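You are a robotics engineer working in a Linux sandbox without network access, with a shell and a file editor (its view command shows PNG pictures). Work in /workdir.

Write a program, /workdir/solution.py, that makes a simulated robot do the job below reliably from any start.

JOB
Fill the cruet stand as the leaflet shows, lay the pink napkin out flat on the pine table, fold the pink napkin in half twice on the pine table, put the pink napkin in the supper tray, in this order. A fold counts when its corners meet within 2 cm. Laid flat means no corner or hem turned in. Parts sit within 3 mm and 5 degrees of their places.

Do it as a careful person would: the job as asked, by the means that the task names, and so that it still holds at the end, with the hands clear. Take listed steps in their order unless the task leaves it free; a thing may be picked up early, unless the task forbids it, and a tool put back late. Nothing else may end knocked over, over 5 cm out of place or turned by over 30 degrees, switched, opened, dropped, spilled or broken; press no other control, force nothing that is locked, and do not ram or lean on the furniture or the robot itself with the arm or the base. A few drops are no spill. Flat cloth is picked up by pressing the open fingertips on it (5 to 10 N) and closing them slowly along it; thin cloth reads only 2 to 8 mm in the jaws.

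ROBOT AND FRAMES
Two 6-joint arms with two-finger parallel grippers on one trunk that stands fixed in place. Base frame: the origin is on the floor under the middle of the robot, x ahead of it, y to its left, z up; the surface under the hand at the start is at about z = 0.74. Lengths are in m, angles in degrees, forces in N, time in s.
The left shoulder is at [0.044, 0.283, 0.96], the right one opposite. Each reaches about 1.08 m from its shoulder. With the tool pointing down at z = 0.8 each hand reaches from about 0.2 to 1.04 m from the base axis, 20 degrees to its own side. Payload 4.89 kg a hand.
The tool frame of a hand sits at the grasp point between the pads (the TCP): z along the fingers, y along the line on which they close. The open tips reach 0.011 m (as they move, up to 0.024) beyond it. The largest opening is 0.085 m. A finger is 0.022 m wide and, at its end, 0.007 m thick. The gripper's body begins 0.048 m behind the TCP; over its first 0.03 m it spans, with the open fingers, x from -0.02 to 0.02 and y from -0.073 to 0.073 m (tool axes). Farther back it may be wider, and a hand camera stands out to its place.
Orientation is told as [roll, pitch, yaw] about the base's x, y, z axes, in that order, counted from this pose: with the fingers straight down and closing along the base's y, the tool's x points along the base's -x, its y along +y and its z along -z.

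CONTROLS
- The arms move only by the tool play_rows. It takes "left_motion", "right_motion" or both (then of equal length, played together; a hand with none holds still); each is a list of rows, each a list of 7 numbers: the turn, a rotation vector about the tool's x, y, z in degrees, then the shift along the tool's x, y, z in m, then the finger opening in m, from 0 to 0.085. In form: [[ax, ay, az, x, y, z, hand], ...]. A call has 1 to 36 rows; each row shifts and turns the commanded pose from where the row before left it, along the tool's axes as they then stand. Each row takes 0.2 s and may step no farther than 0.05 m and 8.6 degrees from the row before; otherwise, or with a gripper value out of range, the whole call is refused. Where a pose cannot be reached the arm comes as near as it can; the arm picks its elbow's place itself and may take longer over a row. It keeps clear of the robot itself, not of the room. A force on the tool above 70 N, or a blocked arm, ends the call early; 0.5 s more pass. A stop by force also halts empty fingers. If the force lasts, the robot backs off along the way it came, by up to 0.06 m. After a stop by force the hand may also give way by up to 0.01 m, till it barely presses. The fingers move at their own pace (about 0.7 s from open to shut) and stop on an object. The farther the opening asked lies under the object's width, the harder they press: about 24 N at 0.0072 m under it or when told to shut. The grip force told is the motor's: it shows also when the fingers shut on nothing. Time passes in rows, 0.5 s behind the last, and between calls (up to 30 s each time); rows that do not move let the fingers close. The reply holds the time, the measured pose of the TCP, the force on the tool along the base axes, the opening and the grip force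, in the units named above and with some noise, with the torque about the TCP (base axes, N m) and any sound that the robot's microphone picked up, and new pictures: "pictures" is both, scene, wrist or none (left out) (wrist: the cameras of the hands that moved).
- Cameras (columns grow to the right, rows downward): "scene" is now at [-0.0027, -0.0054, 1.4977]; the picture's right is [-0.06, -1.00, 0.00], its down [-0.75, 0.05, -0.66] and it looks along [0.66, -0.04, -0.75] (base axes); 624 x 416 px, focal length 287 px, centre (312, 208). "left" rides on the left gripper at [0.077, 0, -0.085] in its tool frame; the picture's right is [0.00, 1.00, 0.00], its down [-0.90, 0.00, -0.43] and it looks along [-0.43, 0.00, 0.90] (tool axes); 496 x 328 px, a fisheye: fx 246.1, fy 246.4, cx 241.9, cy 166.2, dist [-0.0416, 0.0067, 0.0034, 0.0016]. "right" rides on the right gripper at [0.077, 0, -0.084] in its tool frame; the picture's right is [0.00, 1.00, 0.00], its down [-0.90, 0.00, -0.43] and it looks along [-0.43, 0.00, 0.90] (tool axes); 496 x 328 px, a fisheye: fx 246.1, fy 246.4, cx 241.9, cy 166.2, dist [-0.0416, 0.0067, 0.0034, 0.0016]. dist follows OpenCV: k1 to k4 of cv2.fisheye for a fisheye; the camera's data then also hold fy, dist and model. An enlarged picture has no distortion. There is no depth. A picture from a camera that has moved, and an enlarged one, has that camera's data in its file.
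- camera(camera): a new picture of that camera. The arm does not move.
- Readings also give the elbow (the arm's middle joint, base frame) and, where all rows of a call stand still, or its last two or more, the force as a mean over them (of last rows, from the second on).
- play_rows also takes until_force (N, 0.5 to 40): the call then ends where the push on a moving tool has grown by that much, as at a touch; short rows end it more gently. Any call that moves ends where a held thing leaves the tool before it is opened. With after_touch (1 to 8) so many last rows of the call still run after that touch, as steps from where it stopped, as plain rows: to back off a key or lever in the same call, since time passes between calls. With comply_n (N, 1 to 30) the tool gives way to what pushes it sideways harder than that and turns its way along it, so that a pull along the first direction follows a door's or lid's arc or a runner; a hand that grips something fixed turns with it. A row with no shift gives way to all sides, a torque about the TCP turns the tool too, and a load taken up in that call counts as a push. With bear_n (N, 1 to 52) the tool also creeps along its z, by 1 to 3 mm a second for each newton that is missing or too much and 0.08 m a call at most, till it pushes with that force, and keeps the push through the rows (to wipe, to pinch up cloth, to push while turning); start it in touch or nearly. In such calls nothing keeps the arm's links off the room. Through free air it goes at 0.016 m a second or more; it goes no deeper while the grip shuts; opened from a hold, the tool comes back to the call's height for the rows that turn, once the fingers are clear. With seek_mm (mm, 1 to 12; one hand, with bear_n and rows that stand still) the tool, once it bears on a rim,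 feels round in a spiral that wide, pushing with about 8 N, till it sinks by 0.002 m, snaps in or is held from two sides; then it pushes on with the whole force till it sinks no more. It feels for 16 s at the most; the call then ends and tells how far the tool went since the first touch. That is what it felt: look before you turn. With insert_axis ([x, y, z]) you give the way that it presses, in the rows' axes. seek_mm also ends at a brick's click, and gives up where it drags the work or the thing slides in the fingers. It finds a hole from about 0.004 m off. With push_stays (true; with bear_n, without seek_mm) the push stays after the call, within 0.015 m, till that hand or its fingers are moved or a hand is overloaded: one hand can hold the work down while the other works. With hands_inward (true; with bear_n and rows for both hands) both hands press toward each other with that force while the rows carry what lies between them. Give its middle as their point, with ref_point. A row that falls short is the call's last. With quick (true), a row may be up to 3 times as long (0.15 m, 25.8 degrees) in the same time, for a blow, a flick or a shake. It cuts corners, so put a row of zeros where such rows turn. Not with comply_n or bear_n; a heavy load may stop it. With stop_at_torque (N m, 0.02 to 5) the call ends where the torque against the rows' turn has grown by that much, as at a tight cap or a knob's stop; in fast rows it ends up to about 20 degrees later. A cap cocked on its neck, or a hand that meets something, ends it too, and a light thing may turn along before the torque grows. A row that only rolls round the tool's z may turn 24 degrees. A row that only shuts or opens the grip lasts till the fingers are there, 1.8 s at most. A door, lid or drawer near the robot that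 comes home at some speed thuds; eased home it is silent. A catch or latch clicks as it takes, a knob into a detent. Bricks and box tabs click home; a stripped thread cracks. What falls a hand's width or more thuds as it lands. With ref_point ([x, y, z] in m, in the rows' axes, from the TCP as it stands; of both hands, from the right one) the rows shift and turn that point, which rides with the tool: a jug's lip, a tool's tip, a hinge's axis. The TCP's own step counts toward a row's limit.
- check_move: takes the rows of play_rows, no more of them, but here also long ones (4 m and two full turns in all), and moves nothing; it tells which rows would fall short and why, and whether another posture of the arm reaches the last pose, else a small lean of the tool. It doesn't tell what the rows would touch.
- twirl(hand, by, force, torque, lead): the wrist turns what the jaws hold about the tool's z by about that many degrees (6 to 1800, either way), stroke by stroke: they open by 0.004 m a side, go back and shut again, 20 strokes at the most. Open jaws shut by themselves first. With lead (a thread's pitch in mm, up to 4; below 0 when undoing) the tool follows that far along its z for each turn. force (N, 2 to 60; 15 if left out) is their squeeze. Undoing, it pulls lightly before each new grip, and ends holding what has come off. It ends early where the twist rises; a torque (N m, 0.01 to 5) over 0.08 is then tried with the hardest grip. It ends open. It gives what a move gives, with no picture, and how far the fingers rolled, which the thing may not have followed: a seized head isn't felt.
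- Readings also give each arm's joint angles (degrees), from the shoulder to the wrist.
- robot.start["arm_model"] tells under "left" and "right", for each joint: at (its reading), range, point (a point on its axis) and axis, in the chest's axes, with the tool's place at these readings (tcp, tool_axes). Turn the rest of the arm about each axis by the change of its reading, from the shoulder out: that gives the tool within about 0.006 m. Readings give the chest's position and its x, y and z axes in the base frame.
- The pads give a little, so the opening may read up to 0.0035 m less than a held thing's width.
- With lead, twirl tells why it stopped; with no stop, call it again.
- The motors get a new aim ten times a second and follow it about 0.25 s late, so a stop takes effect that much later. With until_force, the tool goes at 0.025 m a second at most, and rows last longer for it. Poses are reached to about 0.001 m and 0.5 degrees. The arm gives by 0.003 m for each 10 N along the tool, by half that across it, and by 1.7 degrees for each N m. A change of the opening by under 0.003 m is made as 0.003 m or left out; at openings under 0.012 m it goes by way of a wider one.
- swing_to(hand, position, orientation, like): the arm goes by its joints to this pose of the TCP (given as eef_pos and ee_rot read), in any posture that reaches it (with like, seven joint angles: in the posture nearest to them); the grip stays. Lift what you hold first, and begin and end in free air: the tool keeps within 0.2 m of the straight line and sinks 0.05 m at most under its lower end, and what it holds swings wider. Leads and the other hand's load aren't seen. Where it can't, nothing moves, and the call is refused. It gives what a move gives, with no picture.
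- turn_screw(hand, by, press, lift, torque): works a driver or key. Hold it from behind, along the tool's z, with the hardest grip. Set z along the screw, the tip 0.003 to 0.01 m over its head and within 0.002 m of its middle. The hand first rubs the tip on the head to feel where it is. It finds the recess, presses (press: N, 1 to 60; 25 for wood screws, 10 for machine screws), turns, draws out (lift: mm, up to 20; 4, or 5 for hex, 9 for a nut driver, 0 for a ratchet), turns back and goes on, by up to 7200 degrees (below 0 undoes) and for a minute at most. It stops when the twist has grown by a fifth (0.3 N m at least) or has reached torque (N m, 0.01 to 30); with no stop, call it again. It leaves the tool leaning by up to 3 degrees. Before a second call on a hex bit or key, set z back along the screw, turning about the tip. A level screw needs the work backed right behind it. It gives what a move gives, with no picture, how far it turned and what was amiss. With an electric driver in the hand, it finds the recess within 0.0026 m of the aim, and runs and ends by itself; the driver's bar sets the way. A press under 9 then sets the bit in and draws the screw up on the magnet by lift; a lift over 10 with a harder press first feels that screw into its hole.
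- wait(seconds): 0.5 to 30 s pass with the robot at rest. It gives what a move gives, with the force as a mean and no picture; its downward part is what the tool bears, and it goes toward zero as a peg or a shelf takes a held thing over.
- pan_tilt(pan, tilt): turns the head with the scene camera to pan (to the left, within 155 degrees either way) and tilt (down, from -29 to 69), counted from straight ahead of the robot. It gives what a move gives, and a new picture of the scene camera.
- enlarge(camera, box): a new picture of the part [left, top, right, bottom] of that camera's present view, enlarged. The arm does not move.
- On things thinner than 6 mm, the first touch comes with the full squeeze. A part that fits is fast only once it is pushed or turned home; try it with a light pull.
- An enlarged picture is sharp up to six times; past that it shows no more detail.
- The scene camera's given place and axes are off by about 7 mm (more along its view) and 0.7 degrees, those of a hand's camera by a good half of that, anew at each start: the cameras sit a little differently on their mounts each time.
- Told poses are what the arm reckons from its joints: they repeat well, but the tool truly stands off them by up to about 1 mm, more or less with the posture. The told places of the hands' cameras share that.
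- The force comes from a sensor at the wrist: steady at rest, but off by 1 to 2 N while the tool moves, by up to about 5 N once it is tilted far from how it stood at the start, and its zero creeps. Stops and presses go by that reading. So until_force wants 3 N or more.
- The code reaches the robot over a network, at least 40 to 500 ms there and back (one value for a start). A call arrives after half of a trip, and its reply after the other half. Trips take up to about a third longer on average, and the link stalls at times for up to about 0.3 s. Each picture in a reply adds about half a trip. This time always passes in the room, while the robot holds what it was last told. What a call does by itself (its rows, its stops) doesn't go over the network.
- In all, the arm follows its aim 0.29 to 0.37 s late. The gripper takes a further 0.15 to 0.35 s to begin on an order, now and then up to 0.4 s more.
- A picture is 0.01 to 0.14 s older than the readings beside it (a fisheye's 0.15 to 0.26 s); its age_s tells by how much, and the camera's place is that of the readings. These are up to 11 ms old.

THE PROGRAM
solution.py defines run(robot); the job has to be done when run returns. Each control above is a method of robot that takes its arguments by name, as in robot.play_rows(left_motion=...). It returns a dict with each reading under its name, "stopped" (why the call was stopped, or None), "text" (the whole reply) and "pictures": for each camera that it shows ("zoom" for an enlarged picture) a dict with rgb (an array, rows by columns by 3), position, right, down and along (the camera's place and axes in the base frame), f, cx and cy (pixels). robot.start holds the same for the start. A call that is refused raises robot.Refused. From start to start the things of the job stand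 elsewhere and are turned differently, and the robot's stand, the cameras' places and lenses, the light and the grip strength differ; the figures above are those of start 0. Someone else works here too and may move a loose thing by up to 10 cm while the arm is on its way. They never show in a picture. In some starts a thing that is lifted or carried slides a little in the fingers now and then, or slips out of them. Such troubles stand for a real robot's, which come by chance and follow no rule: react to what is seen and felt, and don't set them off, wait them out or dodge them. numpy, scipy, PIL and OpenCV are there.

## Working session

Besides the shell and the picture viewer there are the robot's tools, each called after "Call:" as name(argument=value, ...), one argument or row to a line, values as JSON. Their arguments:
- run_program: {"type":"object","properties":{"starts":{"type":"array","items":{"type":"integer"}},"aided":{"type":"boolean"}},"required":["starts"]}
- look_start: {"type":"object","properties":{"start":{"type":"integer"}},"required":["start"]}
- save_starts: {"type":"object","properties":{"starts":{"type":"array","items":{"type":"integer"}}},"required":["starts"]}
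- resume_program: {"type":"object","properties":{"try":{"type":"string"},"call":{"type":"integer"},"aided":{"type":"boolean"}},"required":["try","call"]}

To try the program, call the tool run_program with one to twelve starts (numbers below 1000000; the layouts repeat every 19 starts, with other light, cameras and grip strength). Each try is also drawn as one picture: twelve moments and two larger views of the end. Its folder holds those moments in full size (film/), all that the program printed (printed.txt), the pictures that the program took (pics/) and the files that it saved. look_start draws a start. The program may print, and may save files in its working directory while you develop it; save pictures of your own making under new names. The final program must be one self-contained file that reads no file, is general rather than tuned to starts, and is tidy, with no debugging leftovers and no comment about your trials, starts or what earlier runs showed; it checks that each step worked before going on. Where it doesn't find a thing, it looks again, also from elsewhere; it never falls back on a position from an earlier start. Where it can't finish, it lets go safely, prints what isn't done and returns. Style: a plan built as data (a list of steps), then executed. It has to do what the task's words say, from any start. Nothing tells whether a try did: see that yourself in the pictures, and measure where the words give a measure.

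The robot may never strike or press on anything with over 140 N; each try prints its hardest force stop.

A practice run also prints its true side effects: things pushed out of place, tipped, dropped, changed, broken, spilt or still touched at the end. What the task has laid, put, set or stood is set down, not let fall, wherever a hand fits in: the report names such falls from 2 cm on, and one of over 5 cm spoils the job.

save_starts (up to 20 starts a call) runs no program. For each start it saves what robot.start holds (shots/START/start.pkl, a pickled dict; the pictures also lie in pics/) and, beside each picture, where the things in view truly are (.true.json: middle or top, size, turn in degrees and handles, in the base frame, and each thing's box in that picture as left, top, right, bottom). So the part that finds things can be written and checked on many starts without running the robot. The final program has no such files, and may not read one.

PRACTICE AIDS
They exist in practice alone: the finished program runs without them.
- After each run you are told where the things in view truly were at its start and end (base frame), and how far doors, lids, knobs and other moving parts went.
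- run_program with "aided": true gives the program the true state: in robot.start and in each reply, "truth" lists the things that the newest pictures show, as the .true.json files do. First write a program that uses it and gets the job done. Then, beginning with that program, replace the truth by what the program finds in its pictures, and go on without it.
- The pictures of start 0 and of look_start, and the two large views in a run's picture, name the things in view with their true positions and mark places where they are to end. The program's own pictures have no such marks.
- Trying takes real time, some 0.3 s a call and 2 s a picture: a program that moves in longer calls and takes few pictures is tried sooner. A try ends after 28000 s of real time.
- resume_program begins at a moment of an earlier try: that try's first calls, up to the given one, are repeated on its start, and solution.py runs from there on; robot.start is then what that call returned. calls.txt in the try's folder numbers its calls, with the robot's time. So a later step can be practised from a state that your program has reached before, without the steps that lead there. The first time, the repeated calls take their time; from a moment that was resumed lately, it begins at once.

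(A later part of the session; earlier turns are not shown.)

```bash
cd /workdir; cat dev/p1_*.py dev/p2_*.py dev/p3_*.py
```

```text
"""Fill the cruet stand, then spread the napkin, fold it twice and put it in the tray.

The job is the list PLAN at the end of this file. Lengths are in m, angles in degrees and
forces in N, all in the robot's base frame unless a name says otherwise.
"""
import itertools
from collections import Counter, namedtuple

import cv2
import numpy as np
from scipy import ndimage
from scipy.optimize import least_squares
from scipy.spatial.transform import Rotation

TABLE_Z = 0.74
HANDS = ("left", "right")
SIDE = {"left": 1, "right": -1}


# ---------------------------------------------------------------- geometry

def unit(vector):
    vector = np.asarray(vector, float)
    return vector / max(np.linalg.norm(vector), 1e-12)


def distance(a, b):
    return float(np.linalg.norm(np.subtract(a, b)))


def heading(vector):
    return float(np.degrees(np.arctan2(vector[1], vector[0])))


def direction(angle):
    return np.array([np.cos(np.radians(angle)), np.sin(np.radians(angle))])


def left_of(vector):
    return np.array([-vector[1], vector[0]])


def wrap(angle, period=360.0):
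    return (angle + period / 2) % period - period / 2


def at_height(xy, height):
    """The point (or points) at this height over the table."""
    xy = np.asarray(xy, float)[..., :2]
    return np.concatenate([xy, np.broadcast_to(TABLE_Z + np.asarray(height), xy.shape[:-1])[..., None]], -1)


def box_corners(x, y, z):
    return np.array(list(itertools.product(x, y, z)), float)


def turn_about(axis, angle):
    return Rotation.from_rotvec(unit(axis) * angle, degrees=True).as_matrix()


def halfway_between(first, second):
    return first @ Rotation.from_rotvec(Rotation.from_matrix(first.T @ second).as_rotvec() / 2).as_matrix()


def tool_axes(yaw=0.0, pitch=0.0, roll=0.0):
    """The tool's axes as columns; all zero is fingers down, closing along y."""
    return Rotation.from_euler("xyz", [roll, pitch, yaw], degrees=True).as_matrix() @ np.diag([-1.0, 1.0, -1.0])


def disc(radius):
    size = 2 * max(int(round(radius)), 0) + 1
    return cv2.getStructuringElement(cv2.MORPH_ELLIPSE, (size, size))


def morph(mask, operation, radius):
    return cv2.morphologyEx(mask.astype(np.uint8), operation, disc(radius)) > 0


def sample(image, pixels, outside=0):
    """The image's values at pixels (column, row) of any shape."""
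    pixels = np.asarray(pixels, np.float32)
    flat = pixels.reshape(-1, 2)
    padded = np.concatenate([flat, np.zeros((-len(flat) % 1024, 2), np.float32)]).reshape(-1, 1024, 2)
    values = cv2.remap(image, padded, None, cv2.INTER_LINEAR, borderValue=(outside,) * 4)
    return values.reshape(-1, *image.shape[2:])[:len(flat)].reshape(*pixels.shape[:-1], *image.shape[2:])


class Grid:
    """A map of a part of the table: rows go along x, columns along y."""

    def __init__(self, low, high, cell):
        self.low, self.cell = np.asarray(low, float), cell
        self.shape = tuple(np.ceil((np.asarray(high) - self.low) / cell).astype(int))
        self.xy = self.low + np.moveaxis(np.indices(self.shape), 0, -1) * cell

    @classmethod
    def around(cls, centre, reach, cell):
        return cls(np.subtract(centre[:2], reach), np.add(centre[:2], reach), cell)

    def pixels(self, xy):
        return ((np.asarray(xy)[..., :2] - self.low) / self.cell)[..., ::-1]

    def places(self, pixels):
        return self.low + np.asarray(pixels, float)[..., ::-1] * self.cell

    def polygon(self, corners):
        mask = np.zeros(self.shape, np.uint8)
        cv2.fillPoly(mask, [np.round(self.pixels(corners) * 16).astype(np.int32)], 1, shift=4)
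        return mask > 0


class View:
    """A picture with its camera; error is the mount's (rotation vector, shift) in the camera's axes."""

    def __init__(self, picture, error=np.zeros(6)):
        self.picture = picture
        self.rgb = np.asarray(picture["rgb"], np.float32)
        told = Rotation.from_matrix(np.column_stack([picture[k] for k in ("right", "down", "along")])).as_matrix()
        self.axes = told @ Rotation.from_rotvec(error[:3]).as_matrix()
        self.position = np.asarray(picture["position"], float) + told @ error[3:]
        self.focal = np.array([picture["f"], picture.get("fy") or picture["f"]], float)
        self.centre = np.array([picture["cx"], picture["cy"]], float) - 0.5
        self.fisheye = picture["dist"] if picture.get("model") == "fisheye" else None
        self.size = np.array(self.rgb.shape[1::-1])

    def _bend(self, angle):
        return angle * (1 + sum(k * angle ** (2 * i + 2) for i, k in enumerate(self.fisheye)))

    def project(self, points):
        local = (np.asarray(points, float) - self.position) @ self.axes
        if self.fisheye is None:
            return self.centre + self.focal * local[..., :2] / np.maximum(local[..., 2:], 1e-4)
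        aside = np.maximum(np.linalg.norm(local[..., :2], axis=-1, keepdims=True), 1e-9)
        angle = np.arctan2(aside, local[..., 2:])
        return self.centre + self.focal * local[..., :2] / aside * self._bend(angle)

    def rays(self, pixels):
        flat = (np.asarray(pixels, float) - self.centre) / self.focal
        if self.fisheye is not None:
            bent = np.maximum(np.linalg.norm(flat, axis=-1, keepdims=True), 1e-9)
            angles = np.linspace(0, 1.5, 600)
            flat = flat / bent * np.tan(np.interp(bent, self._bend(angles), angles))
        return np.concatenate([flat, np.ones_like(flat[..., :1])], -1) @ self.axes.T

    def on_level(self, pixels, height=0.0):
        """Where the pixels' rays meet the level at this height over the table."""
        rays = self.rays(pixels)
        reach = (TABLE_Z + height - self.position[2]) / np.minimum(rays[..., 2:], -1e-3)
        return (self.position + rays * reach)[..., :2]

    def shows(self, points, margin=2):
        pixels = self.project(points)
        inside = np.all((pixels >= margin) & (pixels <= self.size - 1 - margin), -1)
        if self.fisheye is not None:
            inside &= np.linalg.norm((pixels - self.centre) / self.focal, axis=-1) < 0.95
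        return inside

    def from_above(self, grid, height=0.0, image=None):
        """The picture laid onto the grid, and which cells it covers."""
        points = at_height(grid.xy, height)
        return sample(self.rgb if image is None else image, self.project(points)), self.shows(points)


# ---------------------------------------------------------------- colours and camera mounts

def log_colours(rgb):
    """Per pixel: brightness, redness and blueness, as logarithms, so that a colour cast only shifts them."""
    logs = np.log(np.asarray(rgb, np.float32) + 6.0)
    return np.stack([logs[..., 1], logs[..., 0] - logs[..., 1], logs[..., 2] - logs[..., 1]], -1)


def wood_colour(colours):
    """The commonest warm colour among these, which is the pine table's."""
    colours = colours.reshape(-1, 3)
    warm = colours[(colours[:, 1] > 0.1) & (colours[:, 2] < -0.35) & (colours[:, 0] > 3.6)]
    if len(warm) < 50:
        return np.median(colours, 0)
    colour = np.median(warm, 0)
    for _ in range(3):
        colour = np.median(warm[np.argsort(np.linalg.norm((warm - colour) * [0.3, 1, 1], axis=1))[:len(warm) // 2]], 0)
    return colour.astype(np.float32)


def is_wood(tint):
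    """tint: log colours less the table's."""
    return (np.abs(tint[..., 0]) < 0.5) & (np.abs(tint[..., 1] + 0.2 * tint[..., 0]) < 0.11) & (np.abs(tint[..., 2]) < 0.2)


def blur_within(image, mask, sigma):
    weight = mask.astype(np.float32)
    return cv2.GaussianBlur(image * weight, (0, 0), sigma) / np.maximum(cv2.GaussianBlur(weight, (0, 0), sigma), 1e-3)


def align_on_grain(pictures, errors, free, grid):
    """Adjust the mount errors of the cameras in free until all pictures show the same grain on the grid.

    pictures: list of (camera, picture). Returns the new errors and how well the grain then agrees (0 to 1).
    """
    errors = {camera: error.copy() for camera, error in errors.items()}
    points = at_height(grid.xy, 0.0)
    prior = np.tile([1 / 0.008] * 3 + [1 / 0.005] * 3, len(free)) ** 2
    agreement = 0.0
    for fine in (0.006, 0.006, 0.004, 0.003, 0.002, 0.002, 0.002):
        views = [View(picture, errors[camera]) for camera, picture in pictures]
        colours, masks = [], []
        for view in views:
            rgb, seen = view.from_above(grid)
            colours.append(log_colours(rgb))
            wood = seen & is_wood(colours[-1] - wood_colour(colours[-1][seen][::11]))
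            wood = seen & morph(wood, cv2.MORPH_CLOSE, 0.004 / grid.cell)
            masks.append(morph(wood, cv2.MORPH_ERODE, 0.012 / grid.cell))
        normal, gradient = np.diag(prior), prior * np.concatenate([errors[camera] for camera in free])
        scores = []
        for a, b in itertools.combinations(range(len(views)), 2):
            both = masks[a] & masks[b]
            if both.sum() < 1500 or not {pictures[a][0], pictures[b][0]} & set(free):
                continue
            grains = [blur_within(colours[i][..., 0], both, fine / grid.cell)
                      - blur_within(colours[i][..., 0], both, 4 * fine / grid.cell) for i in (a, b)]
            used = morph(both, cv2.MORPH_ERODE, 2) & (np.indices(grid.shape).sum(0) % 3 == 0)
            if used.sum() < 300:
                continue
            grains = [grain / grain[used].std() for grain in grains]
            slope = np.stack(np.gradient((grains[0] + grains[1]) / 2, grid.cell), -1)[used]
            residual = (grains[0] - grains[1])[used]
            jacobian = np.zeros((len(residual), len(prior)))
            for i, sign in ((a, 1), (b, -1)):
                if pictures[i][0] in free:
                    first = 6 * free.index(pictures[i][0])
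                    jacobian[:, first:first + 6] -= sign * grain_shift(views[i], points[used], slope)
            spread = 1.5 * np.median(np.abs(residual))
            weight = 0.01 / (spread ** 2 + residual ** 2 / 4)
            normal += jacobian.T @ (jacobian * weight[:, None])
            gradient += jacobian.T @ (residual * weight)
            scores.append(1 - spread ** 2 / 2)
        step = np.linalg.solve(normal, -gradient)
        for index, camera in enumerate(free):
            errors[camera] += step[6 * index:6 * index + 6]
        agreement = float(np.median(scores)) if scores else 0.0
    return errors, agreement


def grain_shift(view, points, slope):
    """How far the mapped grain moves along its slope for each of the six mount errors."""
    rays = points - view.position
    pull = np.column_stack([slope, -(slope * rays[:, :2]).sum(1) / rays[:, 2]])
    return np.hstack([np.cross(rays, pull) @ view.axes, pull @ view.axes])


# ---------------------------------------------------------------- the robot

class Trouble(Exception):
    """A step did not go as meant; the caller looks again and tries anew."""


Pose = namedtuple("Pose", "position axes opening", defaults=(None, None, None))

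ROW_TIME, ROWS_PER_CALL, ROW_SHIFT, ROW_TURN = 0.2, 36, 0.048, 8.3
WIDE_OPEN = 0.085
LOAD_GONE = "the held thing left the tool"
ARM_LENGTH, WRIST_LENGTH, WRIST_AHEAD, WRIST_ASIDE, SHOULDER_ROOM = 0.817, 0.242, 0.1, 0.133, 0.277


def completed(pose, before):
    """The pose with the fields that it leaves open taken from the one before."""
    return Pose(*(old if new is None else new for old, new in zip(before, pose)))


def in_step(stations):
    """Each hand's list of poses, from a list that tells where the hands are together."""
    return {hand: [station[hand] for station in stations] for hand in stations[0]}


def row_between(before, after):
    turn = Rotation.from_matrix(before.axes.T @ after.axes).as_rotvec(degrees=True)
    shift = before.axes.T @ (after.position - before.position)
    return [round(float(value), 6) for value in (*turn, *shift, after.opening)]


def fingertip(opening):
    """How far the fingertips reach beyond the TCP."""
    return float(np.interp(opening, [0.0, 0.02, 0.04, 0.06, 0.085], [0.0245, 0.024, 0.022, 0.0185, 0.011]))


def yaw_of(axes):
    return heading(left_of(-axes[:2, 1]))


def raised(pose, height):
    return pose._replace(position=pose.position + [0, 0, height])


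def drawn_back(pose):
    return pose._replace(position=pose.position - 0.034 * pose.axes[:, 2])


def reach_to_spare(hand, position, axes=None):
    """How much farther out, or nearer to its own shoulder, the arm could bring this pose; below zero it is out of reach."""
    fingers = np.array([0.0, 0.0, -1.0]) if axes is None else axes[:, 2]
    cramped = distance((position - WRIST_LENGTH * fingers)[:2], [0.044, 0.42 * SIDE[hand]]) - SHOULDER_ROOM
    wrist = np.asarray(position) - (WRIST_LENGTH - 0.1) * fingers - [0.06, 0.42 * SIDE[hand], 0.96]
    out = np.sqrt(max(wrist[:2] @ wrist[:2] - WRIST_ASIDE ** 2, 0.0))
    lean = np.arcsin(np.clip(fingers[:2] @ unit(wrist[:2]), -1, 1))
    out -= WRIST_AHEAD * np.cos(lean) + 0.1 * np.sin(lean)
    up = wrist[2] + 0.1 * np.cos(lean) - WRIST_AHEAD * np.sin(lean)
    return min(ARM_LENGTH - float(np.hypot(out, up)), cramped)


def twist_to_spare(hand, position, yaw):
    """How much farther from this yaw the wrist could turn the hand, with the fingers down."""
    out = position[:2] - [0.06, 0.42 * SIDE[hand]]
    facing = heading(out) + SIDE[hand] * np.degrees(np.arcsin(min(WRIST_ASIDE / np.linalg.norm(out), 1.0)))
    return min(175 - abs(yaw - facing), 179 - abs(yaw))


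class Rig:
    """The arms and cameras, with poses in the base frame and pictures that know their mount errors."""

    def __init__(self, robot):
        self.robot = robot
        self.reading = robot.start
        self.errors = {camera: np.zeros(6) for camera in HANDS + ("scene",)}
        self.aim = {hand: self.pose(hand) for hand in HANDS}
        self.lens = dict(robot.start["pictures"])

    def pose(self, hand):
        roll, pitch, yaw = self.reading[f"{hand}_ee_rot"]
        return Pose(np.array(self.reading[f"{hand}_eef_pos"], float), tool_axes(yaw, pitch, roll),
                    min(self.width(hand), WIDE_OPEN))

    def tips(self, hand):
        """Where the shut fingertips are aimed."""
        return self.aim[hand].position + self.aim[hand].axes[:, 2] * fingertip(0.0)

    def width(self, hand):
        return float(self.reading[f"{hand}_gripper_width"])

    def arm_solids(self, hand):
        """The arm's links as convex sets of points."""
        model = self.robot.start["arm_model"][hand]
        turn, shift, joints = np.eye(3), np.array(self.reading["chest position"], float), []
        for point, axis, at, now in zip(model["point"], model["axis"], model["at"], self.reading[f"{hand}_joint angles"]):
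            joints.append(shift + turn @ point)
            swing = turn_about(axis, now - at)
            shift, turn = joints[-1] - turn @ swing @ point, turn @ swing
        pose = self.pose(hand)
        chain = [joints[3], joints[4], joints[5], pose.position - WRIST_LENGTH * pose.axes[:, 2], pose.position - 0.15 * pose.axes[:, 2]]
        ball = np.array([unit(way) for way in itertools.product((-1, 0, 1), repeat=3) if any(way)]) * 0.07
        return [np.vstack([a + ball, b + ball]) for a, b in zip(chain, chain[1:])]

    def move(self, paths, speed=0.24, rest=0, **options):
        """Lead each hand through its list of poses (a field left None stays), all hands in step.

        rest adds so many still rows. Returns why the move was stopped, or None.
        """
        aims = {hand: self.aim[hand] for hand in paths}
        steps = []
        for targets in zip(*paths.values()):
            ends = {hand: completed(target, aims[hand]) for hand, target in zip(paths, targets)}
            turns = {hand: Rotation.from_matrix(aims[hand].axes.T @ ends[hand].axes).as_rotvec() for hand in paths}
            count = int(np.ceil(max(
                max(distance(aims[hand].position, ends[hand].position) / min(speed * ROW_TIME, ROW_SHIFT),
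                    np.degrees(np.linalg.norm(turns[hand])) / ROW_TURN, 1) for hand in paths) - 1e-6))
            for part in np.arange(1, count + 1) / count:
                steps.append({hand: Pose(aims[hand].position + part * (ends[hand].position - aims[hand].position),
                                         aims[hand].axes @ Rotation.from_rotvec(part * turns[hand]).as_matrix(),
                                         ends[hand].opening) for hand in paths})
            aims = ends
        steps += [aims] * rest
        for first in range(0, len(steps), ROWS_PER_CALL):
            stopped = self._play(steps[first:first + ROWS_PER_CALL], options)
            if stopped:
                return stopped
        return None

    def _motions(self, steps):
        return {f"{hand}_motion": list(map(row_between, [self.aim[hand], *path], path)) for hand, path in in_step(steps).items()}

    def reaches(self, steps):
        """Whether the robot itself finds that the hands can go through these poses together."""
        return "every row is in reach" in self.robot.check_move(**self._motions(steps))["text"]

    def _play(self, steps, options):
        self.reading = self.robot.play_rows(**self._motions(steps), **options)
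        self.aim.update(steps[-1])
        stopped = self.reading["stopped"]
        for hand in steps[0]:
            short = distance(self.pose(hand).position, self.aim[hand].position) > 0.012
            if short and not stopped and "bear_n" not in options:
                stopped = f"the {hand} hand fell short"
        if stopped or "bear_n" in options:
            self.take_bearings(steps[0])
        return stopped

    def take_bearings(self, hands):
        """Reckon the next moves from where these hands are measured to be."""
        for hand in hands:
            self.aim[hand] = self.pose(hand)._replace(opening=self.aim[hand].opening)

    def go(self, paths, **options):
        """A move that has to reach its end."""
        stopped = self.move(paths, **options)
        if stopped:
            raise Trouble(stopped)

    def persist(self, paths, **options):
        """A move along or up from what is pressed on. The push falling away may stop it, as if a load had gone; it then goes on."""
        stopped = self.move(paths, **options)
        for _ in range(4):
            if stopped and LOAD_GONE in stopped:
                stopped = self.move({hand: path[-1:] for hand, path in paths.items()}, **options)
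        if stopped:
            raise Trouble(stopped)

    def settle(self, hands, rest=1):
        """Take out what is left between the aimed and the measured poses of hands in free air."""
        goals = {hand: self.aim[hand] for hand in hands}
        self.take_bearings(hands)
        self.go({hand: [goal] for hand, goal in goals.items()}, rest=rest)

    def grip(self, openings, **options):
        return self.move({hand: [Pose(opening=opening)] for hand, opening in openings.items()}, **options)

    def let_go(self, hands, opening):
        """Open the fingers and draw them back along their own line."""
        self.grip({hand: opening for hand in hands})
        self.persist({hand: [drawn_back(self.aim[hand])] for hand in hands}, speed=0.06)

    def turn_head(self, pan, tilt):
        self.reading = self.robot.pan_tilt(pan=pan, tilt=tilt)
        self.lens["scene"] = self.reading["pictures"]["scene"]

    def picture(self, camera):
        self.lens[camera] = self.robot.camera(camera=camera)["pictures"][camera]
        return View(self.lens[camera], self.errors[camera])

    def camera_now(self, camera):
        """The camera as it stands now, for aiming; its picture is an old one."""
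        lens = dict(self.lens[camera])
        if camera in HANDS:
            start = self.robot.start
            roll, pitch, yaw = start[f"{camera}_ee_rot"]
            pose, lens = self.pose(camera), dict(start["pictures"][camera])
            turn = pose.axes @ tool_axes(yaw, pitch, roll).T
            lens["position"] = pose.position + turn @ np.subtract(lens["position"], start[f"{camera}_eef_pos"])
            lens.update({key: turn @ np.asarray(lens[key]) for key in ("right", "down", "along")})
        return View(lens, self.errors[camera])

    def close_up(self, camera, points):
        """An enlarged picture that holds these points."""
        view = self.camera_now(camera)
        pixels = view.project(np.reshape(points, (-1, 3)))
        low = np.clip(np.floor(pixels.min(0)) - 2, 0, view.size - 24)
        high = np.clip(np.ceil(pixels.max(0)) + 2, low + 24, view.size)
        reply = self.robot.enlarge(camera=camera, box=[int(value) for value in (*low, *high)])
        return View(reply["pictures"]["zoom"], self.errors[camera])


def box_around(centre, reach, height=0.0):
    """The corners of an upright box on the table."""
    corners = np.asarray(centre)[:2] + np.array([[1, 1], [1, -1], [-1, -1], [-1, 1]]) * reach
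    return np.vstack([at_height(corners, 0.0), at_height(corners, height)])
```

```bash
cd /workdir; cat dev/p4_*.py
```

```text
# ---------------------------------------------------------------- what the things look like

# Tints: log colours less those of the pine table.
PALETTE = {
    "wood": [(0.0, 0.0, 0.0), (-0.25, 0.07, -0.02), (0.2, -0.05, 0.06), (-0.4, -0.01, -0.08)],
    "walnut": [(-0.45, 0.09, 0.07), (-0.7, 0.13, 0.07), (-1.05, 0.13, 0.01), (-0.35, 0.0, 0.14)],
    "white": [(0.48, -0.22, 0.39), (0.1, -0.19, 0.35), (0.55, -0.27, 0.5), (-0.25, -0.16, 0.3)],
    "pink": [(0.2, -0.02, 0.48), (-0.15, 0.08, 0.48), (-0.4, 0.42, 0.75)],
    "black": [(-1.03, -0.07, 0.19), (-1.4, -0.12, 0.25), (-0.8, -0.05, 0.13)],
    "brown": [(-1.0, 0.33, -0.2), (-0.75, 0.27, -0.15), (-1.3, 0.4, -0.1)],
    "green": [(-0.18, -0.46, -0.56), (-0.43, -0.36, -0.59), (-0.2, -0.3, -0.35)],
    "yellow": [(0.08, -0.02, -1.0), (0.12, -0.05, -0.65), (-0.5, 0.04, -0.95), (-0.94, 0.08, -0.7), (0.0, 0.02, -0.42)],
    "tray": [(-0.46, -0.52, 0.22), (-0.9, -0.5, 0.22), (-0.3, -0.42, 0.3)],
}
TINT_SPREAD = np.array([0.25, 0.06, 0.09], np.float32)

# profile: (radius, height) up the side; rims: (radius, height, degrees seen on either side of the front);
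# tips: how high over the part's foot the fingertips take it; held: its width there.
Shape = namedtuple("Shape", "profile rims tips held")
SHAKER = Shape([(0.016, 0.0), (0.016, 0.048), (0.0135, 0.054), (0.0124, 0.067)],
               [(0.016, 0.0, 75), (0.0135, 0.0536, 70), (0.0124, 0.061, 180)], 0.026, 0.032)
BOTTLE = Shape([(0.018, 0.0), (0.018, 0.049), (0.0095, 0.068), (0.0095, 0.080), (0.0092, 0.098)],
               [(0.018, 0.0, 75), (0.018, 0.049, 110), (0.0095, 0.080, 60), (0.0092, 0.090, 180)], 0.066, 0.019)
POT = Shape([(0.02, 0.0), (0.02, 0.0415)], [(0.02, 0.0, 70), (0.02, 0.0415, 180), (0.017, 0.0415, 180)], 0.018, 0.04)
LID = Shape([(0.021, 0.006), (0.021, 0.009), (0.007, 0.012), (0.007, 0.026)],
            [(0.021, 0.008, 180), (0.007, 0.024, 180)], 0.0135, 0.014)

# hole: along the stand from its middle, left to right with the handle at the back, as on the leaflet;
# seat: the height of the part's foot there.
Part = namedtuple("Part", "shape colour hole seat")
STAND_TOP, HOLE_FLOOR = 0.02, 0.008
PARTS = {
    "salt pot": Part(SHAKER, "white", -0.098, HOLE_FLOOR),
    "pepper pot": Part(SHAKER, "black", -0.053, HOLE_FLOOR),
    "vinegar bottle": Part(BOTTLE, "brown", -0.005, HOLE_FLOOR),
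    "oil bottle": Part(BOTTLE, "green", 0.045, HOLE_FLOOR),
    "mustard pot": Part(POT, "yellow", 0.096, HOLE_FLOOR),
    "mustard lid": Part(LID, "yellow", 0.096, HOLE_FLOOR + 0.036),
}
STAND_HALF, HOLE_ROW, HOLE_PLAY = np.array([0.123, 0.034]), -0.0035, 0.001
HANDLE_ROW, HANDLE_HALF, HANDLE_TOP = 0.027, 0.031, 0.078
TABLE_HALF = np.array([0.35, 0.65])
TRAY_HALF, TRAY_FLOOR, TRAY_RIM = np.array([0.15, 0.12]), 0.004, 0.018
LEAFLET_HALF, LEAFLET_TOP, LEAFLET_LEAN = 0.21, 0.27, 0.35


class Stance(namedtuple("Stance", "foot axes", defaults=(np.eye(3),))):
    """Where a part's foot is and how the part is turned; its third axis runs from the foot to the top."""

    @classmethod
    def fallen(cls, shape, frame):
        """Lying along the frame, with the middle of its body at the frame's centre."""
        radius, length = shape.profile[1]
        axes = turn_about([0, 0, 1], frame.yaw) @ turn_about([0, 1, 0], 90)
        return cls(at_height(frame.centre, radius) - axes[:, 2] * length / 2, axes)

    def lies(self):
        return self.axes[2, 2] < 0.5


class Frame(namedtuple("Frame", "centre yaw")):
    """A place and a turn on the table."""

    def to_base(self, local):
        along = direction(self.yaw)
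        return self.centre + np.asarray(local) @ np.array([along, left_of(along)])

    def to_local(self, xy):
        along = direction(self.yaw)
        return (np.asarray(xy)[..., :2] - self.centre) @ np.column_stack([along, left_of(along)])

    def holds(self, xy, half):
        """Which of these places lie in the box of this half size about the frame's centre."""
        return np.all(np.abs(self.to_local(xy)) < half, -1)

    def is_near(self, other, shift, turn, period=360.0):
        return distance(self.centre, other.centre) < shift and abs(wrap(self.yaw - other.yaw, period)) < turn

    def towards(self, other, part):
        """The frame so far on the way to another."""
        return Frame(self.centre + part * (other.centre - self.centre), self.yaw + part * wrap(other.yaw - self.yaw))

    def corners(self, half):
        return self.to_base(np.array([[1, 1], [-1, 1], [-1, -1], [1, -1]]) * half)


def colour_shares(view, wood=None):
    """For each colour of the palette, how surely each pixel has it."""
    colours = log_colours(cv2.GaussianBlur(view.rgb, (0, 0), 0.8))
    tint = (colours - (wood_colour(colours[::5, ::5]) if wood is None else wood)) / TINT_SPREAD
    misfit = {name: np.min([np.sum((tint - np.float32(entry / TINT_SPREAD)) ** 2, -1) for entry in entries], 0)
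              for name, entries in PALETTE.items()}
    least = np.min(list(misfit.values()), 0)
    weights = {name: np.exp((least - value) / 2) for name, value in misfit.items()}
    total = sum(weights.values())
    return {name: weight / total for name, weight in weights.items()}


def covered_by(view, solids):
    """The pixels that these convex sets of points cover."""
    mask = np.zeros(view.rgb.shape[:2], np.uint8)
    for solid in solids:
        pixels = np.clip(view.project(solid), -5000, 5000).astype(np.float32)
        cv2.fillConvexPoly(mask, np.round(cv2.convexHull(pixels)).astype(np.int32), 1)
    return mask.astype(np.float32)


class Sight:
    """Several pictures of the table, sorted by colour."""

    def __init__(self, views, shares=None):
        self.views = views
        self.shares = shares or [colour_shares(view) for view in views]

    def without(self, hidden_in):
        """The same sight, with no colour in the pixels that hidden_in(view) marks."""
        return Sight(self.views, [{colour: share * shown for colour, share in shares.items()}
                                  for shares, shown in zip(self.shares, (1 - hidden_in(view) for view in self.views))])

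    def __add__(self, other):
        return Sight(self.views + other.views, self.shares + other.shares)

    def best_for(self, points):
        """The view that shows most of these points, and that nearest to its middle, with its colours."""
        def merit(pair):
            view = pair[0]
            return view.shows(points).sum() - distance(view.project(points.mean(0)), view.size / 2) / view.size.sum()

        return max(zip(self.views, self.shares), key=merit)

    def map(self, grid, colours, height=0.0):
        total, count = np.zeros(grid.shape, np.float32), np.zeros(grid.shape, np.float32)
        for view, shares in zip(self.views, self.shares):
            share, seen = view.from_above(grid, height, sum(shares[colour] for colour in colours))
            total += share * seen
            count += seen
        return total / np.maximum(count, 1)


# ---------------------------------------------------------------- finding the things

def find_table(view):
    """The frame of the pine table's top, or None. Its near edge merges with the apron, so the far one counts."""
    grid = Grid((0.2, -1.0), (1.5, 1.0), 0.005)
    rgb, seen = view.from_above(grid)
    colours = log_colours(rgb)
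    middle = seen & (np.abs(grid.xy - [0.75, 0.0]) < [0.25, 0.5]).all(-1)
    wood = morph(seen & is_wood(colours - wood_colour(colours[middle])), cv2.MORPH_CLOSE, 2)
    labels, count = ndimage.label(morph(wood, cv2.MORPH_OPEN, 7))
    sizes = np.bincount(labels.ravel(), minlength=count + 1)[1:] * grid.cell ** 2
    if sizes.sum() < 0.3:
        return None
    top = np.isin(labels, 1 + np.flatnonzero(sizes > 0.03))
    centre, size, angle = cv2.minAreaRect(grid.xy[top].astype(np.float32))
    yaw = wrap(angle + (90 if size[0] > size[1] else 0), 180)
    return Frame(np.array(centre) + direction(yaw) * (min(size) / 2 - TABLE_HALF[0]), yaw)


def match_boxes(grid, boxes, yaws):
    """The frame in which boxes, each (map, weight, low corner, high corner), have the highest weighted mean."""
    reach = int(max(np.linalg.norm(np.abs([low, high]).max(0)) for _, _, low, high in boxes) / grid.cell) + 1
    offsets = (np.moveaxis(np.indices((2 * reach + 1,) * 2), 0, -1) - reach) * grid.cell
    best = (-np.inf, None)
    for yaw in yaws:
        local = Frame(np.zeros(2), yaw).to_local(offsets)
        score = 0
        for share, weight, low, high in boxes:
            kernel = np.all((local >= low) & (local <= high), -1).astype(np.float32)
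            score = score + weight * cv2.filter2D(share, -1, kernel / kernel.sum(), borderType=cv2.BORDER_CONSTANT)
        cell = np.unravel_index(np.argmax(score), grid.shape)
        if score[cell] > best[0]:
            best = (float(score[cell]), Frame(grid.xy[cell], float(yaw)))
    return best


def find_tray(sight, grid, known=None):
    """The tray's frame, or None; the known one if that fits about as well. What is neither tray nor table may hide a part of it."""
    evidence = sight.map(grid, ["tray"], 0.01) - sight.map(grid, ["wood"], 0.01)
    score, frame = match_boxes(grid, [(evidence, 1.0, -TRAY_HALF, TRAY_HALF)], np.arange(-90, 90, 3))
    note("  tray", score, frame, known and evidence[grid.polygon(known.corners(TRAY_HALF))].mean())
    if known and evidence[grid.polygon(known.corners(TRAY_HALF))].mean() > score - 0.08:
        return known
    return frame if score > 0.25 else None


def find_leaflet(sight, grid):
    """The frame of the leaflet's foot, with its second axis pointing behind it."""
    paper, wood = sight.map(grid, ["white"]), sight.map(grid, ["wood"])
    boxes = [(paper, 1.0, (-LEAFLET_HALF, 0.0), (LEAFLET_HALF, 0.025)),
             (wood, 0.5, (-LEAFLET_HALF, -0.02), (LEAFLET_HALF, 0.0))]
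    score, frame = match_boxes(grid, boxes, np.arange(-130, -49, 2))
    return frame if score > 0.95 else None


def blots(sight, grid, allowed, colours, size, count):
    """The middles of the strongest blots of these colours and about this size."""
    share = sight.map(grid, colours, 0.02) * allowed
    strength = cv2.GaussianBlur(share, (0, 0), size / grid.cell) - cv2.GaussianBlur(share, (0, 0), 3 * size / grid.cell)
    peaks = (strength == ndimage.maximum_filter(strength, int(4 * size / grid.cell))) & (strength > 0.06)
    return list(grid.xy[peaks][np.argsort(-strength[peaks])[:count]])


def match_model(sight, model_at, place, reach, yaws):
    """(score, frame) near this place at which a model best explains the colours seen.

    model_at(frame, eye) lists (colours, weight, convex sets of points) from back to front;
    the colours of the first entry must not show round the model.
    """
    view, shares = sight.best_for(box_around(place, 0.08, 0.05))
    cell, level = 0.002, 0.02
    border, margin = int(0.008 / cell), int(reach / cell) * cell
    maps, best = {}, (-np.inf, None)
    models = [[(colours, weight, [view.on_level(view.project(solid), level) for solid in solids]) for colours, weight, solids
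               in model_at(Frame(place, yaw), view.position)] for yaw in yaws]
    points = np.vstack([shadow for model in models for _, _, shadows in model for shadow in shadows])
    inner = Grid(points.min(0) - border * cell, points.max(0) + border * cell, cell)
    outer = Grid(inner.low - margin, inner.xy[-1, -1] + margin + cell / 2, cell)
    for yaw, model in zip(yaws, models):
        labels = np.zeros(inner.shape, np.uint8)
        for label, (_, _, shadows) in enumerate(model, 1):
            for shadow in shadows:
                cv2.fillConvexPoly(labels, cv2.convexHull(np.round(inner.pixels(shadow) * 16).astype(np.int32)), label, shift=4)
        around = morph(labels > 0, cv2.MORPH_DILATE, border) & (labels == 0)
        score = 0.0
        for label, (colours, weight, _) in enumerate(model, 1):
            if colours not in maps:
                maps[colours] = view.from_above(outer, level, sum(shares[colour] for colour in colours))[0]
            kernel = (labels == label) / max(np.sum(labels == label), 30) - (label == 1) * around / around.sum()
            score = score + weight * cv2.matchTemplate(maps[colours], np.float32(kernel), cv2.TM_CCORR)
        score /= sum(weight for _, weight, _ in model)
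        if score.max() > best[0]:
            shift = np.array(np.unravel_index(score.argmax(), score.shape)) * cell - margin
            best = (float(score.max()), Frame(place + shift, float(yaw)))
    return best


def find_part(sight, grid, allowed, name, ruled_out=()):
    """The part's stance on the table, upright or fallen over, but none of those ruled out; or None."""
    shape, colours = PARTS[name].shape, (PARTS[name].colour,)

    def match(stance_at, place, yaws):
        def model_at(frame, _):
            *body, cap = part_solids(shape, *stance_at(frame), oversize=0.0)
            return [(colours, 1.0, body), (("white", "black", "tray", "pink"), 0.2, [cap])] if body else [(colours, 1.0, [cap])]

        _, frame = match_model(sight, model_at, place, 0.036, yaws)
        score, frame = match_model(sight, model_at, frame.centre, 0.008, frame.yaw + np.array([0, -5, 5, -10, 10])[:len(yaws)])
        return score, stance_at(frame)

    options = []
    for place in blots(sight, grid, allowed, colours, 0.012, 4):
        options.append(match(lambda frame: Stance(at_height(frame.centre, 0.0)), place, [0]))
        if shape is not LID:
            score, stance = match(lambda frame: Stance.fallen(shape, frame), place, np.arange(0, 360, 20))
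            options.append((score - 0.06, stance))
    options = [(score, stance) for score, stance in options if all(distance(stance.foot, other.foot) > 0.01 for other in ruled_out)]
    note("  find", name, sorted([(round(score, 2), mm(stance.foot[:2]), "L" * int(stance.lies())) for score, stance in options])[::-1][:3])
    return max(options + [(0.58, None)], key=lambda option: option[0])[1]


def cloth_mask(sight, grid, height=0.0, allowed=True):
    """The patch of the map that the napkin covers: the pale one with the most pink in it."""
    pink = sight.map(grid, ["pink"], height)
    pale = allowed & (pink + sight.map(grid, ["white"], height) > 0.5)
    labels, count = ndimage.label(morph(pale, cv2.MORPH_CLOSE, 0.003 / grid.cell))
    amounts = ndimage.sum(pink, labels, np.arange(1, count + 1)) * grid.cell ** 2
    if not count or amounts.max() < 0.0005:
        return None
    return ndimage.binary_fill_holes(labels == 1 + amounts.argmax())


# ---------------------------------------------------------------- fitting outlines to edges

def ring(centre, radius, angles):
    """Points of a level circle, and its tangents."""
    spokes = np.column_stack([direction(np.asarray(angles, float)).T, np.zeros(len(angles))])
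    return centre + radius * spokes, np.cross([0, 0, 1], spokes)


def line(start, end, count):
    return np.linspace(start, end, count), np.tile(unit(np.subtract(end, start)), (count, 1))


def joined(pieces):
    return tuple(np.vstack(column) for column in zip(*pieces))


def part_outline(shape, foot, view, lean=np.eye(3), sunk=0.0):
    """The edges that the view shows of a part with its foot at this point, so far sunk into a hole."""
    eye = lean.T @ (view.position - foot)
    front = heading(eye)
    pieces = [ring([0, 0, height], radius, front + np.linspace(-half, half, 30, endpoint=half < 180))
              for radius, height, half in shape.rims]
    (radius, low), (_, high) = shape.profile[:2]
    if shape is not LID:
        aside = np.degrees(np.arccos(min(radius / np.linalg.norm(eye[:2]), 1.0)))
        for angle in (front - aside, front + aside):
            side = radius * direction(angle)
            pieces.append(line([*side, low + 0.004], [*side, high - 0.004], 12))
    points, tangents = joined(pieces)
    shown = points[:, 2] >= sunk
    return foot + points[shown] @ lean.T, tangents[shown] @ lean.T


def part_solids(shape, foot, lean=np.eye(3), oversize=0.002, sunk=0.0):
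    """The part as convex sets of points, without what is sunk into a hole."""
    rings = [ring([0, 0, max(height, sunk)], radius + oversize, np.arange(0, 360, 30))[0] for radius, height in shape.profile]
    return [foot + np.vstack(pair) @ lean.T for pair in zip(rings, rings[1:])]


def hole_of(stand, name):
    return stand.to_base([PARTS[name].hole, HOLE_ROW])


def foot_in(stand, name):
    return at_height(hole_of(stand, name), PARTS[name].seat)


def stand_block(stand):
    return np.vstack([at_height(stand.corners(STAND_HALF), height) for height in (0.0, STAND_TOP)])


def stand_contents(stand, seated):
    """The stand's handle and the parts that are seated in it, as convex sets of points."""
    handle = [at_height(stand.to_base(bar[:, :2]), bar[:, 2]) for bar in (
        box_corners(along, (HANDLE_ROW - 0.004, HANDLE_ROW + 0.004), heights) for along, heights in (
            ((-0.035, -0.027), (STAND_TOP, HANDLE_TOP)), ((0.027, 0.035), (STAND_TOP, HANDLE_TOP)),
            ((-0.033, 0.033), (HANDLE_TOP - 0.012, HANDLE_TOP + 0.002))))]
    return handle + [solid for name in seated for solid in part_solids(PARTS[name].shape, foot_in(stand, name))]


def stand_outline(stand):
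    pieces = [ring(at_height(hole_of(stand, name), STAND_TOP), part.shape.profile[0][0] + HOLE_PLAY, np.arange(0, 360, 9))
              for name, part in PARTS.items() if part.shape is not LID]
    corners = at_height(stand.corners(STAND_HALF), STAND_TOP)
    pieces += [line(a + 0.06 * (b - a), b - 0.06 * (b - a), int(distance(a, b) / 0.008))
               for a, b in zip(corners, np.roll(corners, 1, 0))]
    return joined(pieces)


class Edges:
    """The colour edges of a picture, without those that the given solids hide."""

    def __init__(self, view, solids=()):
        self.view = view
        colours = cv2.GaussianBlur(log_colours(view.rgb), (0, 0), 1.2)
        self.slopes = [np.ascontiguousarray(slope) for slope in np.gradient(colours, axis=(1, 0))]
        self.hidden = covered_by(view, solids)

    def across(self, points, tangents):
        """The outline's pixels, its normals in the picture, and which of them can be seen."""
        pixels = self.view.project(points)
        along = self.view.project(points + 1e-4 * tangents) - pixels
        normals = along[..., ::-1] * [1, -1] / np.maximum(np.linalg.norm(along, axis=-1, keepdims=True), 1e-9)
        return pixels, normals, self.view.shows(points, 5) & (sample(self.hidden, pixels) < 0.5)

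    def strength(self, pixels, normals):
        return np.linalg.norm(sum(sample(slope, pixels) * normals[..., i:i + 1] for i, slope in enumerate(self.slopes)), axis=-1)

    def best_shift(self, outline, shifts):
        """The one of these shifts that lays the outline on the strongest edges."""
        points, tangents = outline
        _, normals, seen = self.across(points, tangents)
        if not seen.any():
            return np.zeros(3)
        strength = self.strength(self.view.project(points[seen] + shifts[:, None]), normals[seen])
        return shifts[np.argmax(np.sqrt(np.minimum(strength, 0.08)).mean(1))]

    def fit(self, outline, start, freedom):
        """Draw outline(values) onto the nearest edges. Returns the values and the share that then lies on edges."""
        values = start = np.asarray(start, float)
        scale = self.view.focal[0] / distance(self.view.position, outline(start)[0].mean(0))
        for reach in (0.003, 0.002, 0.0012, 0.001):
            pixels, normals, seen = self.across(*outline(values))
            if seen.sum() < 20:
                return start, 0.0
            steps = np.arange(-1, 1.001, 0.05) * max(reach * scale, 2.5)
            strength = self.strength(pixels[:, None] + steps[:, None] * normals[:, None], normals[:, None])
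            peak = strength.argmax(1)
            target = pixels + steps[peak, None] * normals
            weight = seen * (peak > 0) * (peak < len(steps) - 1) * np.clip(strength.max(1) / 0.04, 0, 1)
            noise = max(0.0003 * scale, 0.5)

            def misfit(trial):
                off = np.sum((self.view.project(outline(trial)[0]) - target) * normals, 1) / noise
                return np.concatenate([weight * off / np.sqrt(1 + np.abs(off)), 2 * (trial - start) / freedom])

            values = least_squares(misfit, values, x_scale=freedom, max_nfev=8).x
        off = np.abs(np.sum((self.view.project(outline(values)[0]) - target) * normals, 1))
        return values, float(np.mean(((off < 2 * noise) & (weight > 0.3))[seen]))


def shifts_within(reach, step):
    offsets = Grid.around((0, 0), reach, step).xy.reshape(-1, 2)
    return np.column_stack([offsets, np.zeros(len(offsets))])


def fit_part(edges, shape, foot, reach, sunk=0.0):
    """The foot of an upright part within reach of this one, and the share of its outline that is seen."""

    def outline(xy):
        return part_outline(shape, np.append(xy, foot[2]), edges.view, sunk=sunk)

    start = foot[:2] + edges.best_shift(outline(foot[:2]), shifts_within(reach, 0.0007))[:2]
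    xy, support = edges.fit(outline, start, np.full(2, 0.003))
    return np.append(xy, foot[2]), support


def fit_stand(edges, stand, reach):
    centre = stand.centre + edges.best_shift(stand_outline(stand), shifts_within(reach, 0.001))[:2]
    values, support = edges.fit(lambda values: stand_outline(Frame(values[:2], values[2])),
                                [*centre, stand.yaw], np.array([0.004, 0.004, 3.0]))
    return Frame(values[:2], float(values[2])), support


def refit_stand(edges, stand, reach):
    """The best fit of the stand from starts that are turned a little either way."""
    return max((fit_stand(edges, Frame(stand.centre, stand.yaw + slant), reach) for slant in (0, -3, 3)), key=lambda fit: fit[1])


def find_stand(sight, grid, allowed, seated):
    """The stand's frame, or None. Its way round is told by the parts seated in it, or else by the sizes of its holes."""
    wood = ("walnut", "brown")

    def model_at(stand, eye):
        parts = sorted((name for name in seated if PARTS[name].shape is not LID), key=lambda name: -distance(foot_in(stand, name), eye))
        return [(wood, 1.0, [stand_block(stand)])] + [
            ((PARTS[name].colour,), 0.4, part_solids(PARTS[name].shape, foot_in(stand, name), oversize=0.0, sunk=STAND_TOP - HOLE_FLOOR)[:2])
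            for name in parts]

    for place in blots(sight, grid, allowed, wood, 0.035, 3):
        _, rough = match_model(sight, model_at, place, 0.08, np.arange(0, 360 if seated else 180, 10))
        score, rough = match_model(sight, model_at, rough.centre, 0.016, rough.yaw + np.arange(-6, 7, 1.5))
        note("  stand", score, rough)
        if seated and score > 0.45:
            return rough
        if not seated:
            view, _ = sight.best_for(stand_block(rough))
            ways = [Frame(rough.centre, rough.yaw + turn) for turn in (0, 180)]
            stand, support = max((refit_stand(Edges(view, stand_contents(way, [])), way, 0.014) for way in ways), key=lambda fit: fit[1])
            note("  stand", support, stand)
            if support > 0.55:
                return stand
    return None


def fit_table(views, table):
    """The table's frame, set right by its near edge as these views from over the table show it; or None."""
    strip = Grid((-0.1, -0.5), (0.1, 0.5), 0.002)
    points = at_height(table.to_base(strip.xy - [TABLE_HALF[0], 0.0]), 0.0)
    seen = np.array([view.shows(points) for view in views])
    wood = np.array([sample(colour_shares(view)["wood"], view.project(points)) for view in views])
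    profile = (wood * seen).sum((0, 2)) / np.maximum(seen.sum((0, 2)), 1)
    step = np.convolve(profile, [1] * 8 + [-1] * 8, "valid").argmax() + 7.5
    rough = strip.low[0] + step * strip.cell - TABLE_HALF[0]
    marks = []
    for view in views:
        middle = table.to_local(view.position)[1]

        def outline(ends):
            return line(*at_height(table.to_base([[ends[0], middle - 0.15], [ends[1], middle + 0.15]]), 0.0), 60)

        ends, support = Edges(view).fit(outline, [rough, rough], np.full(2, 0.006))
        if support > 0.8:
            marks.append((middle, ends.mean()))
    if len(marks) < 2 or np.ptp([middle for middle, _ in marks]) < 0.2:
        return None
    across, depth = np.transpose(marks)
    slope, edge = least_squares(lambda values: np.polyval(values, across) - depth, [0.0, rough], loss="soft_l1", f_scale=0.0005).x
    return Frame(table.to_base([edge - 0.001 + TABLE_HALF[0], 0.0]), table.yaw - np.degrees(slope))
```

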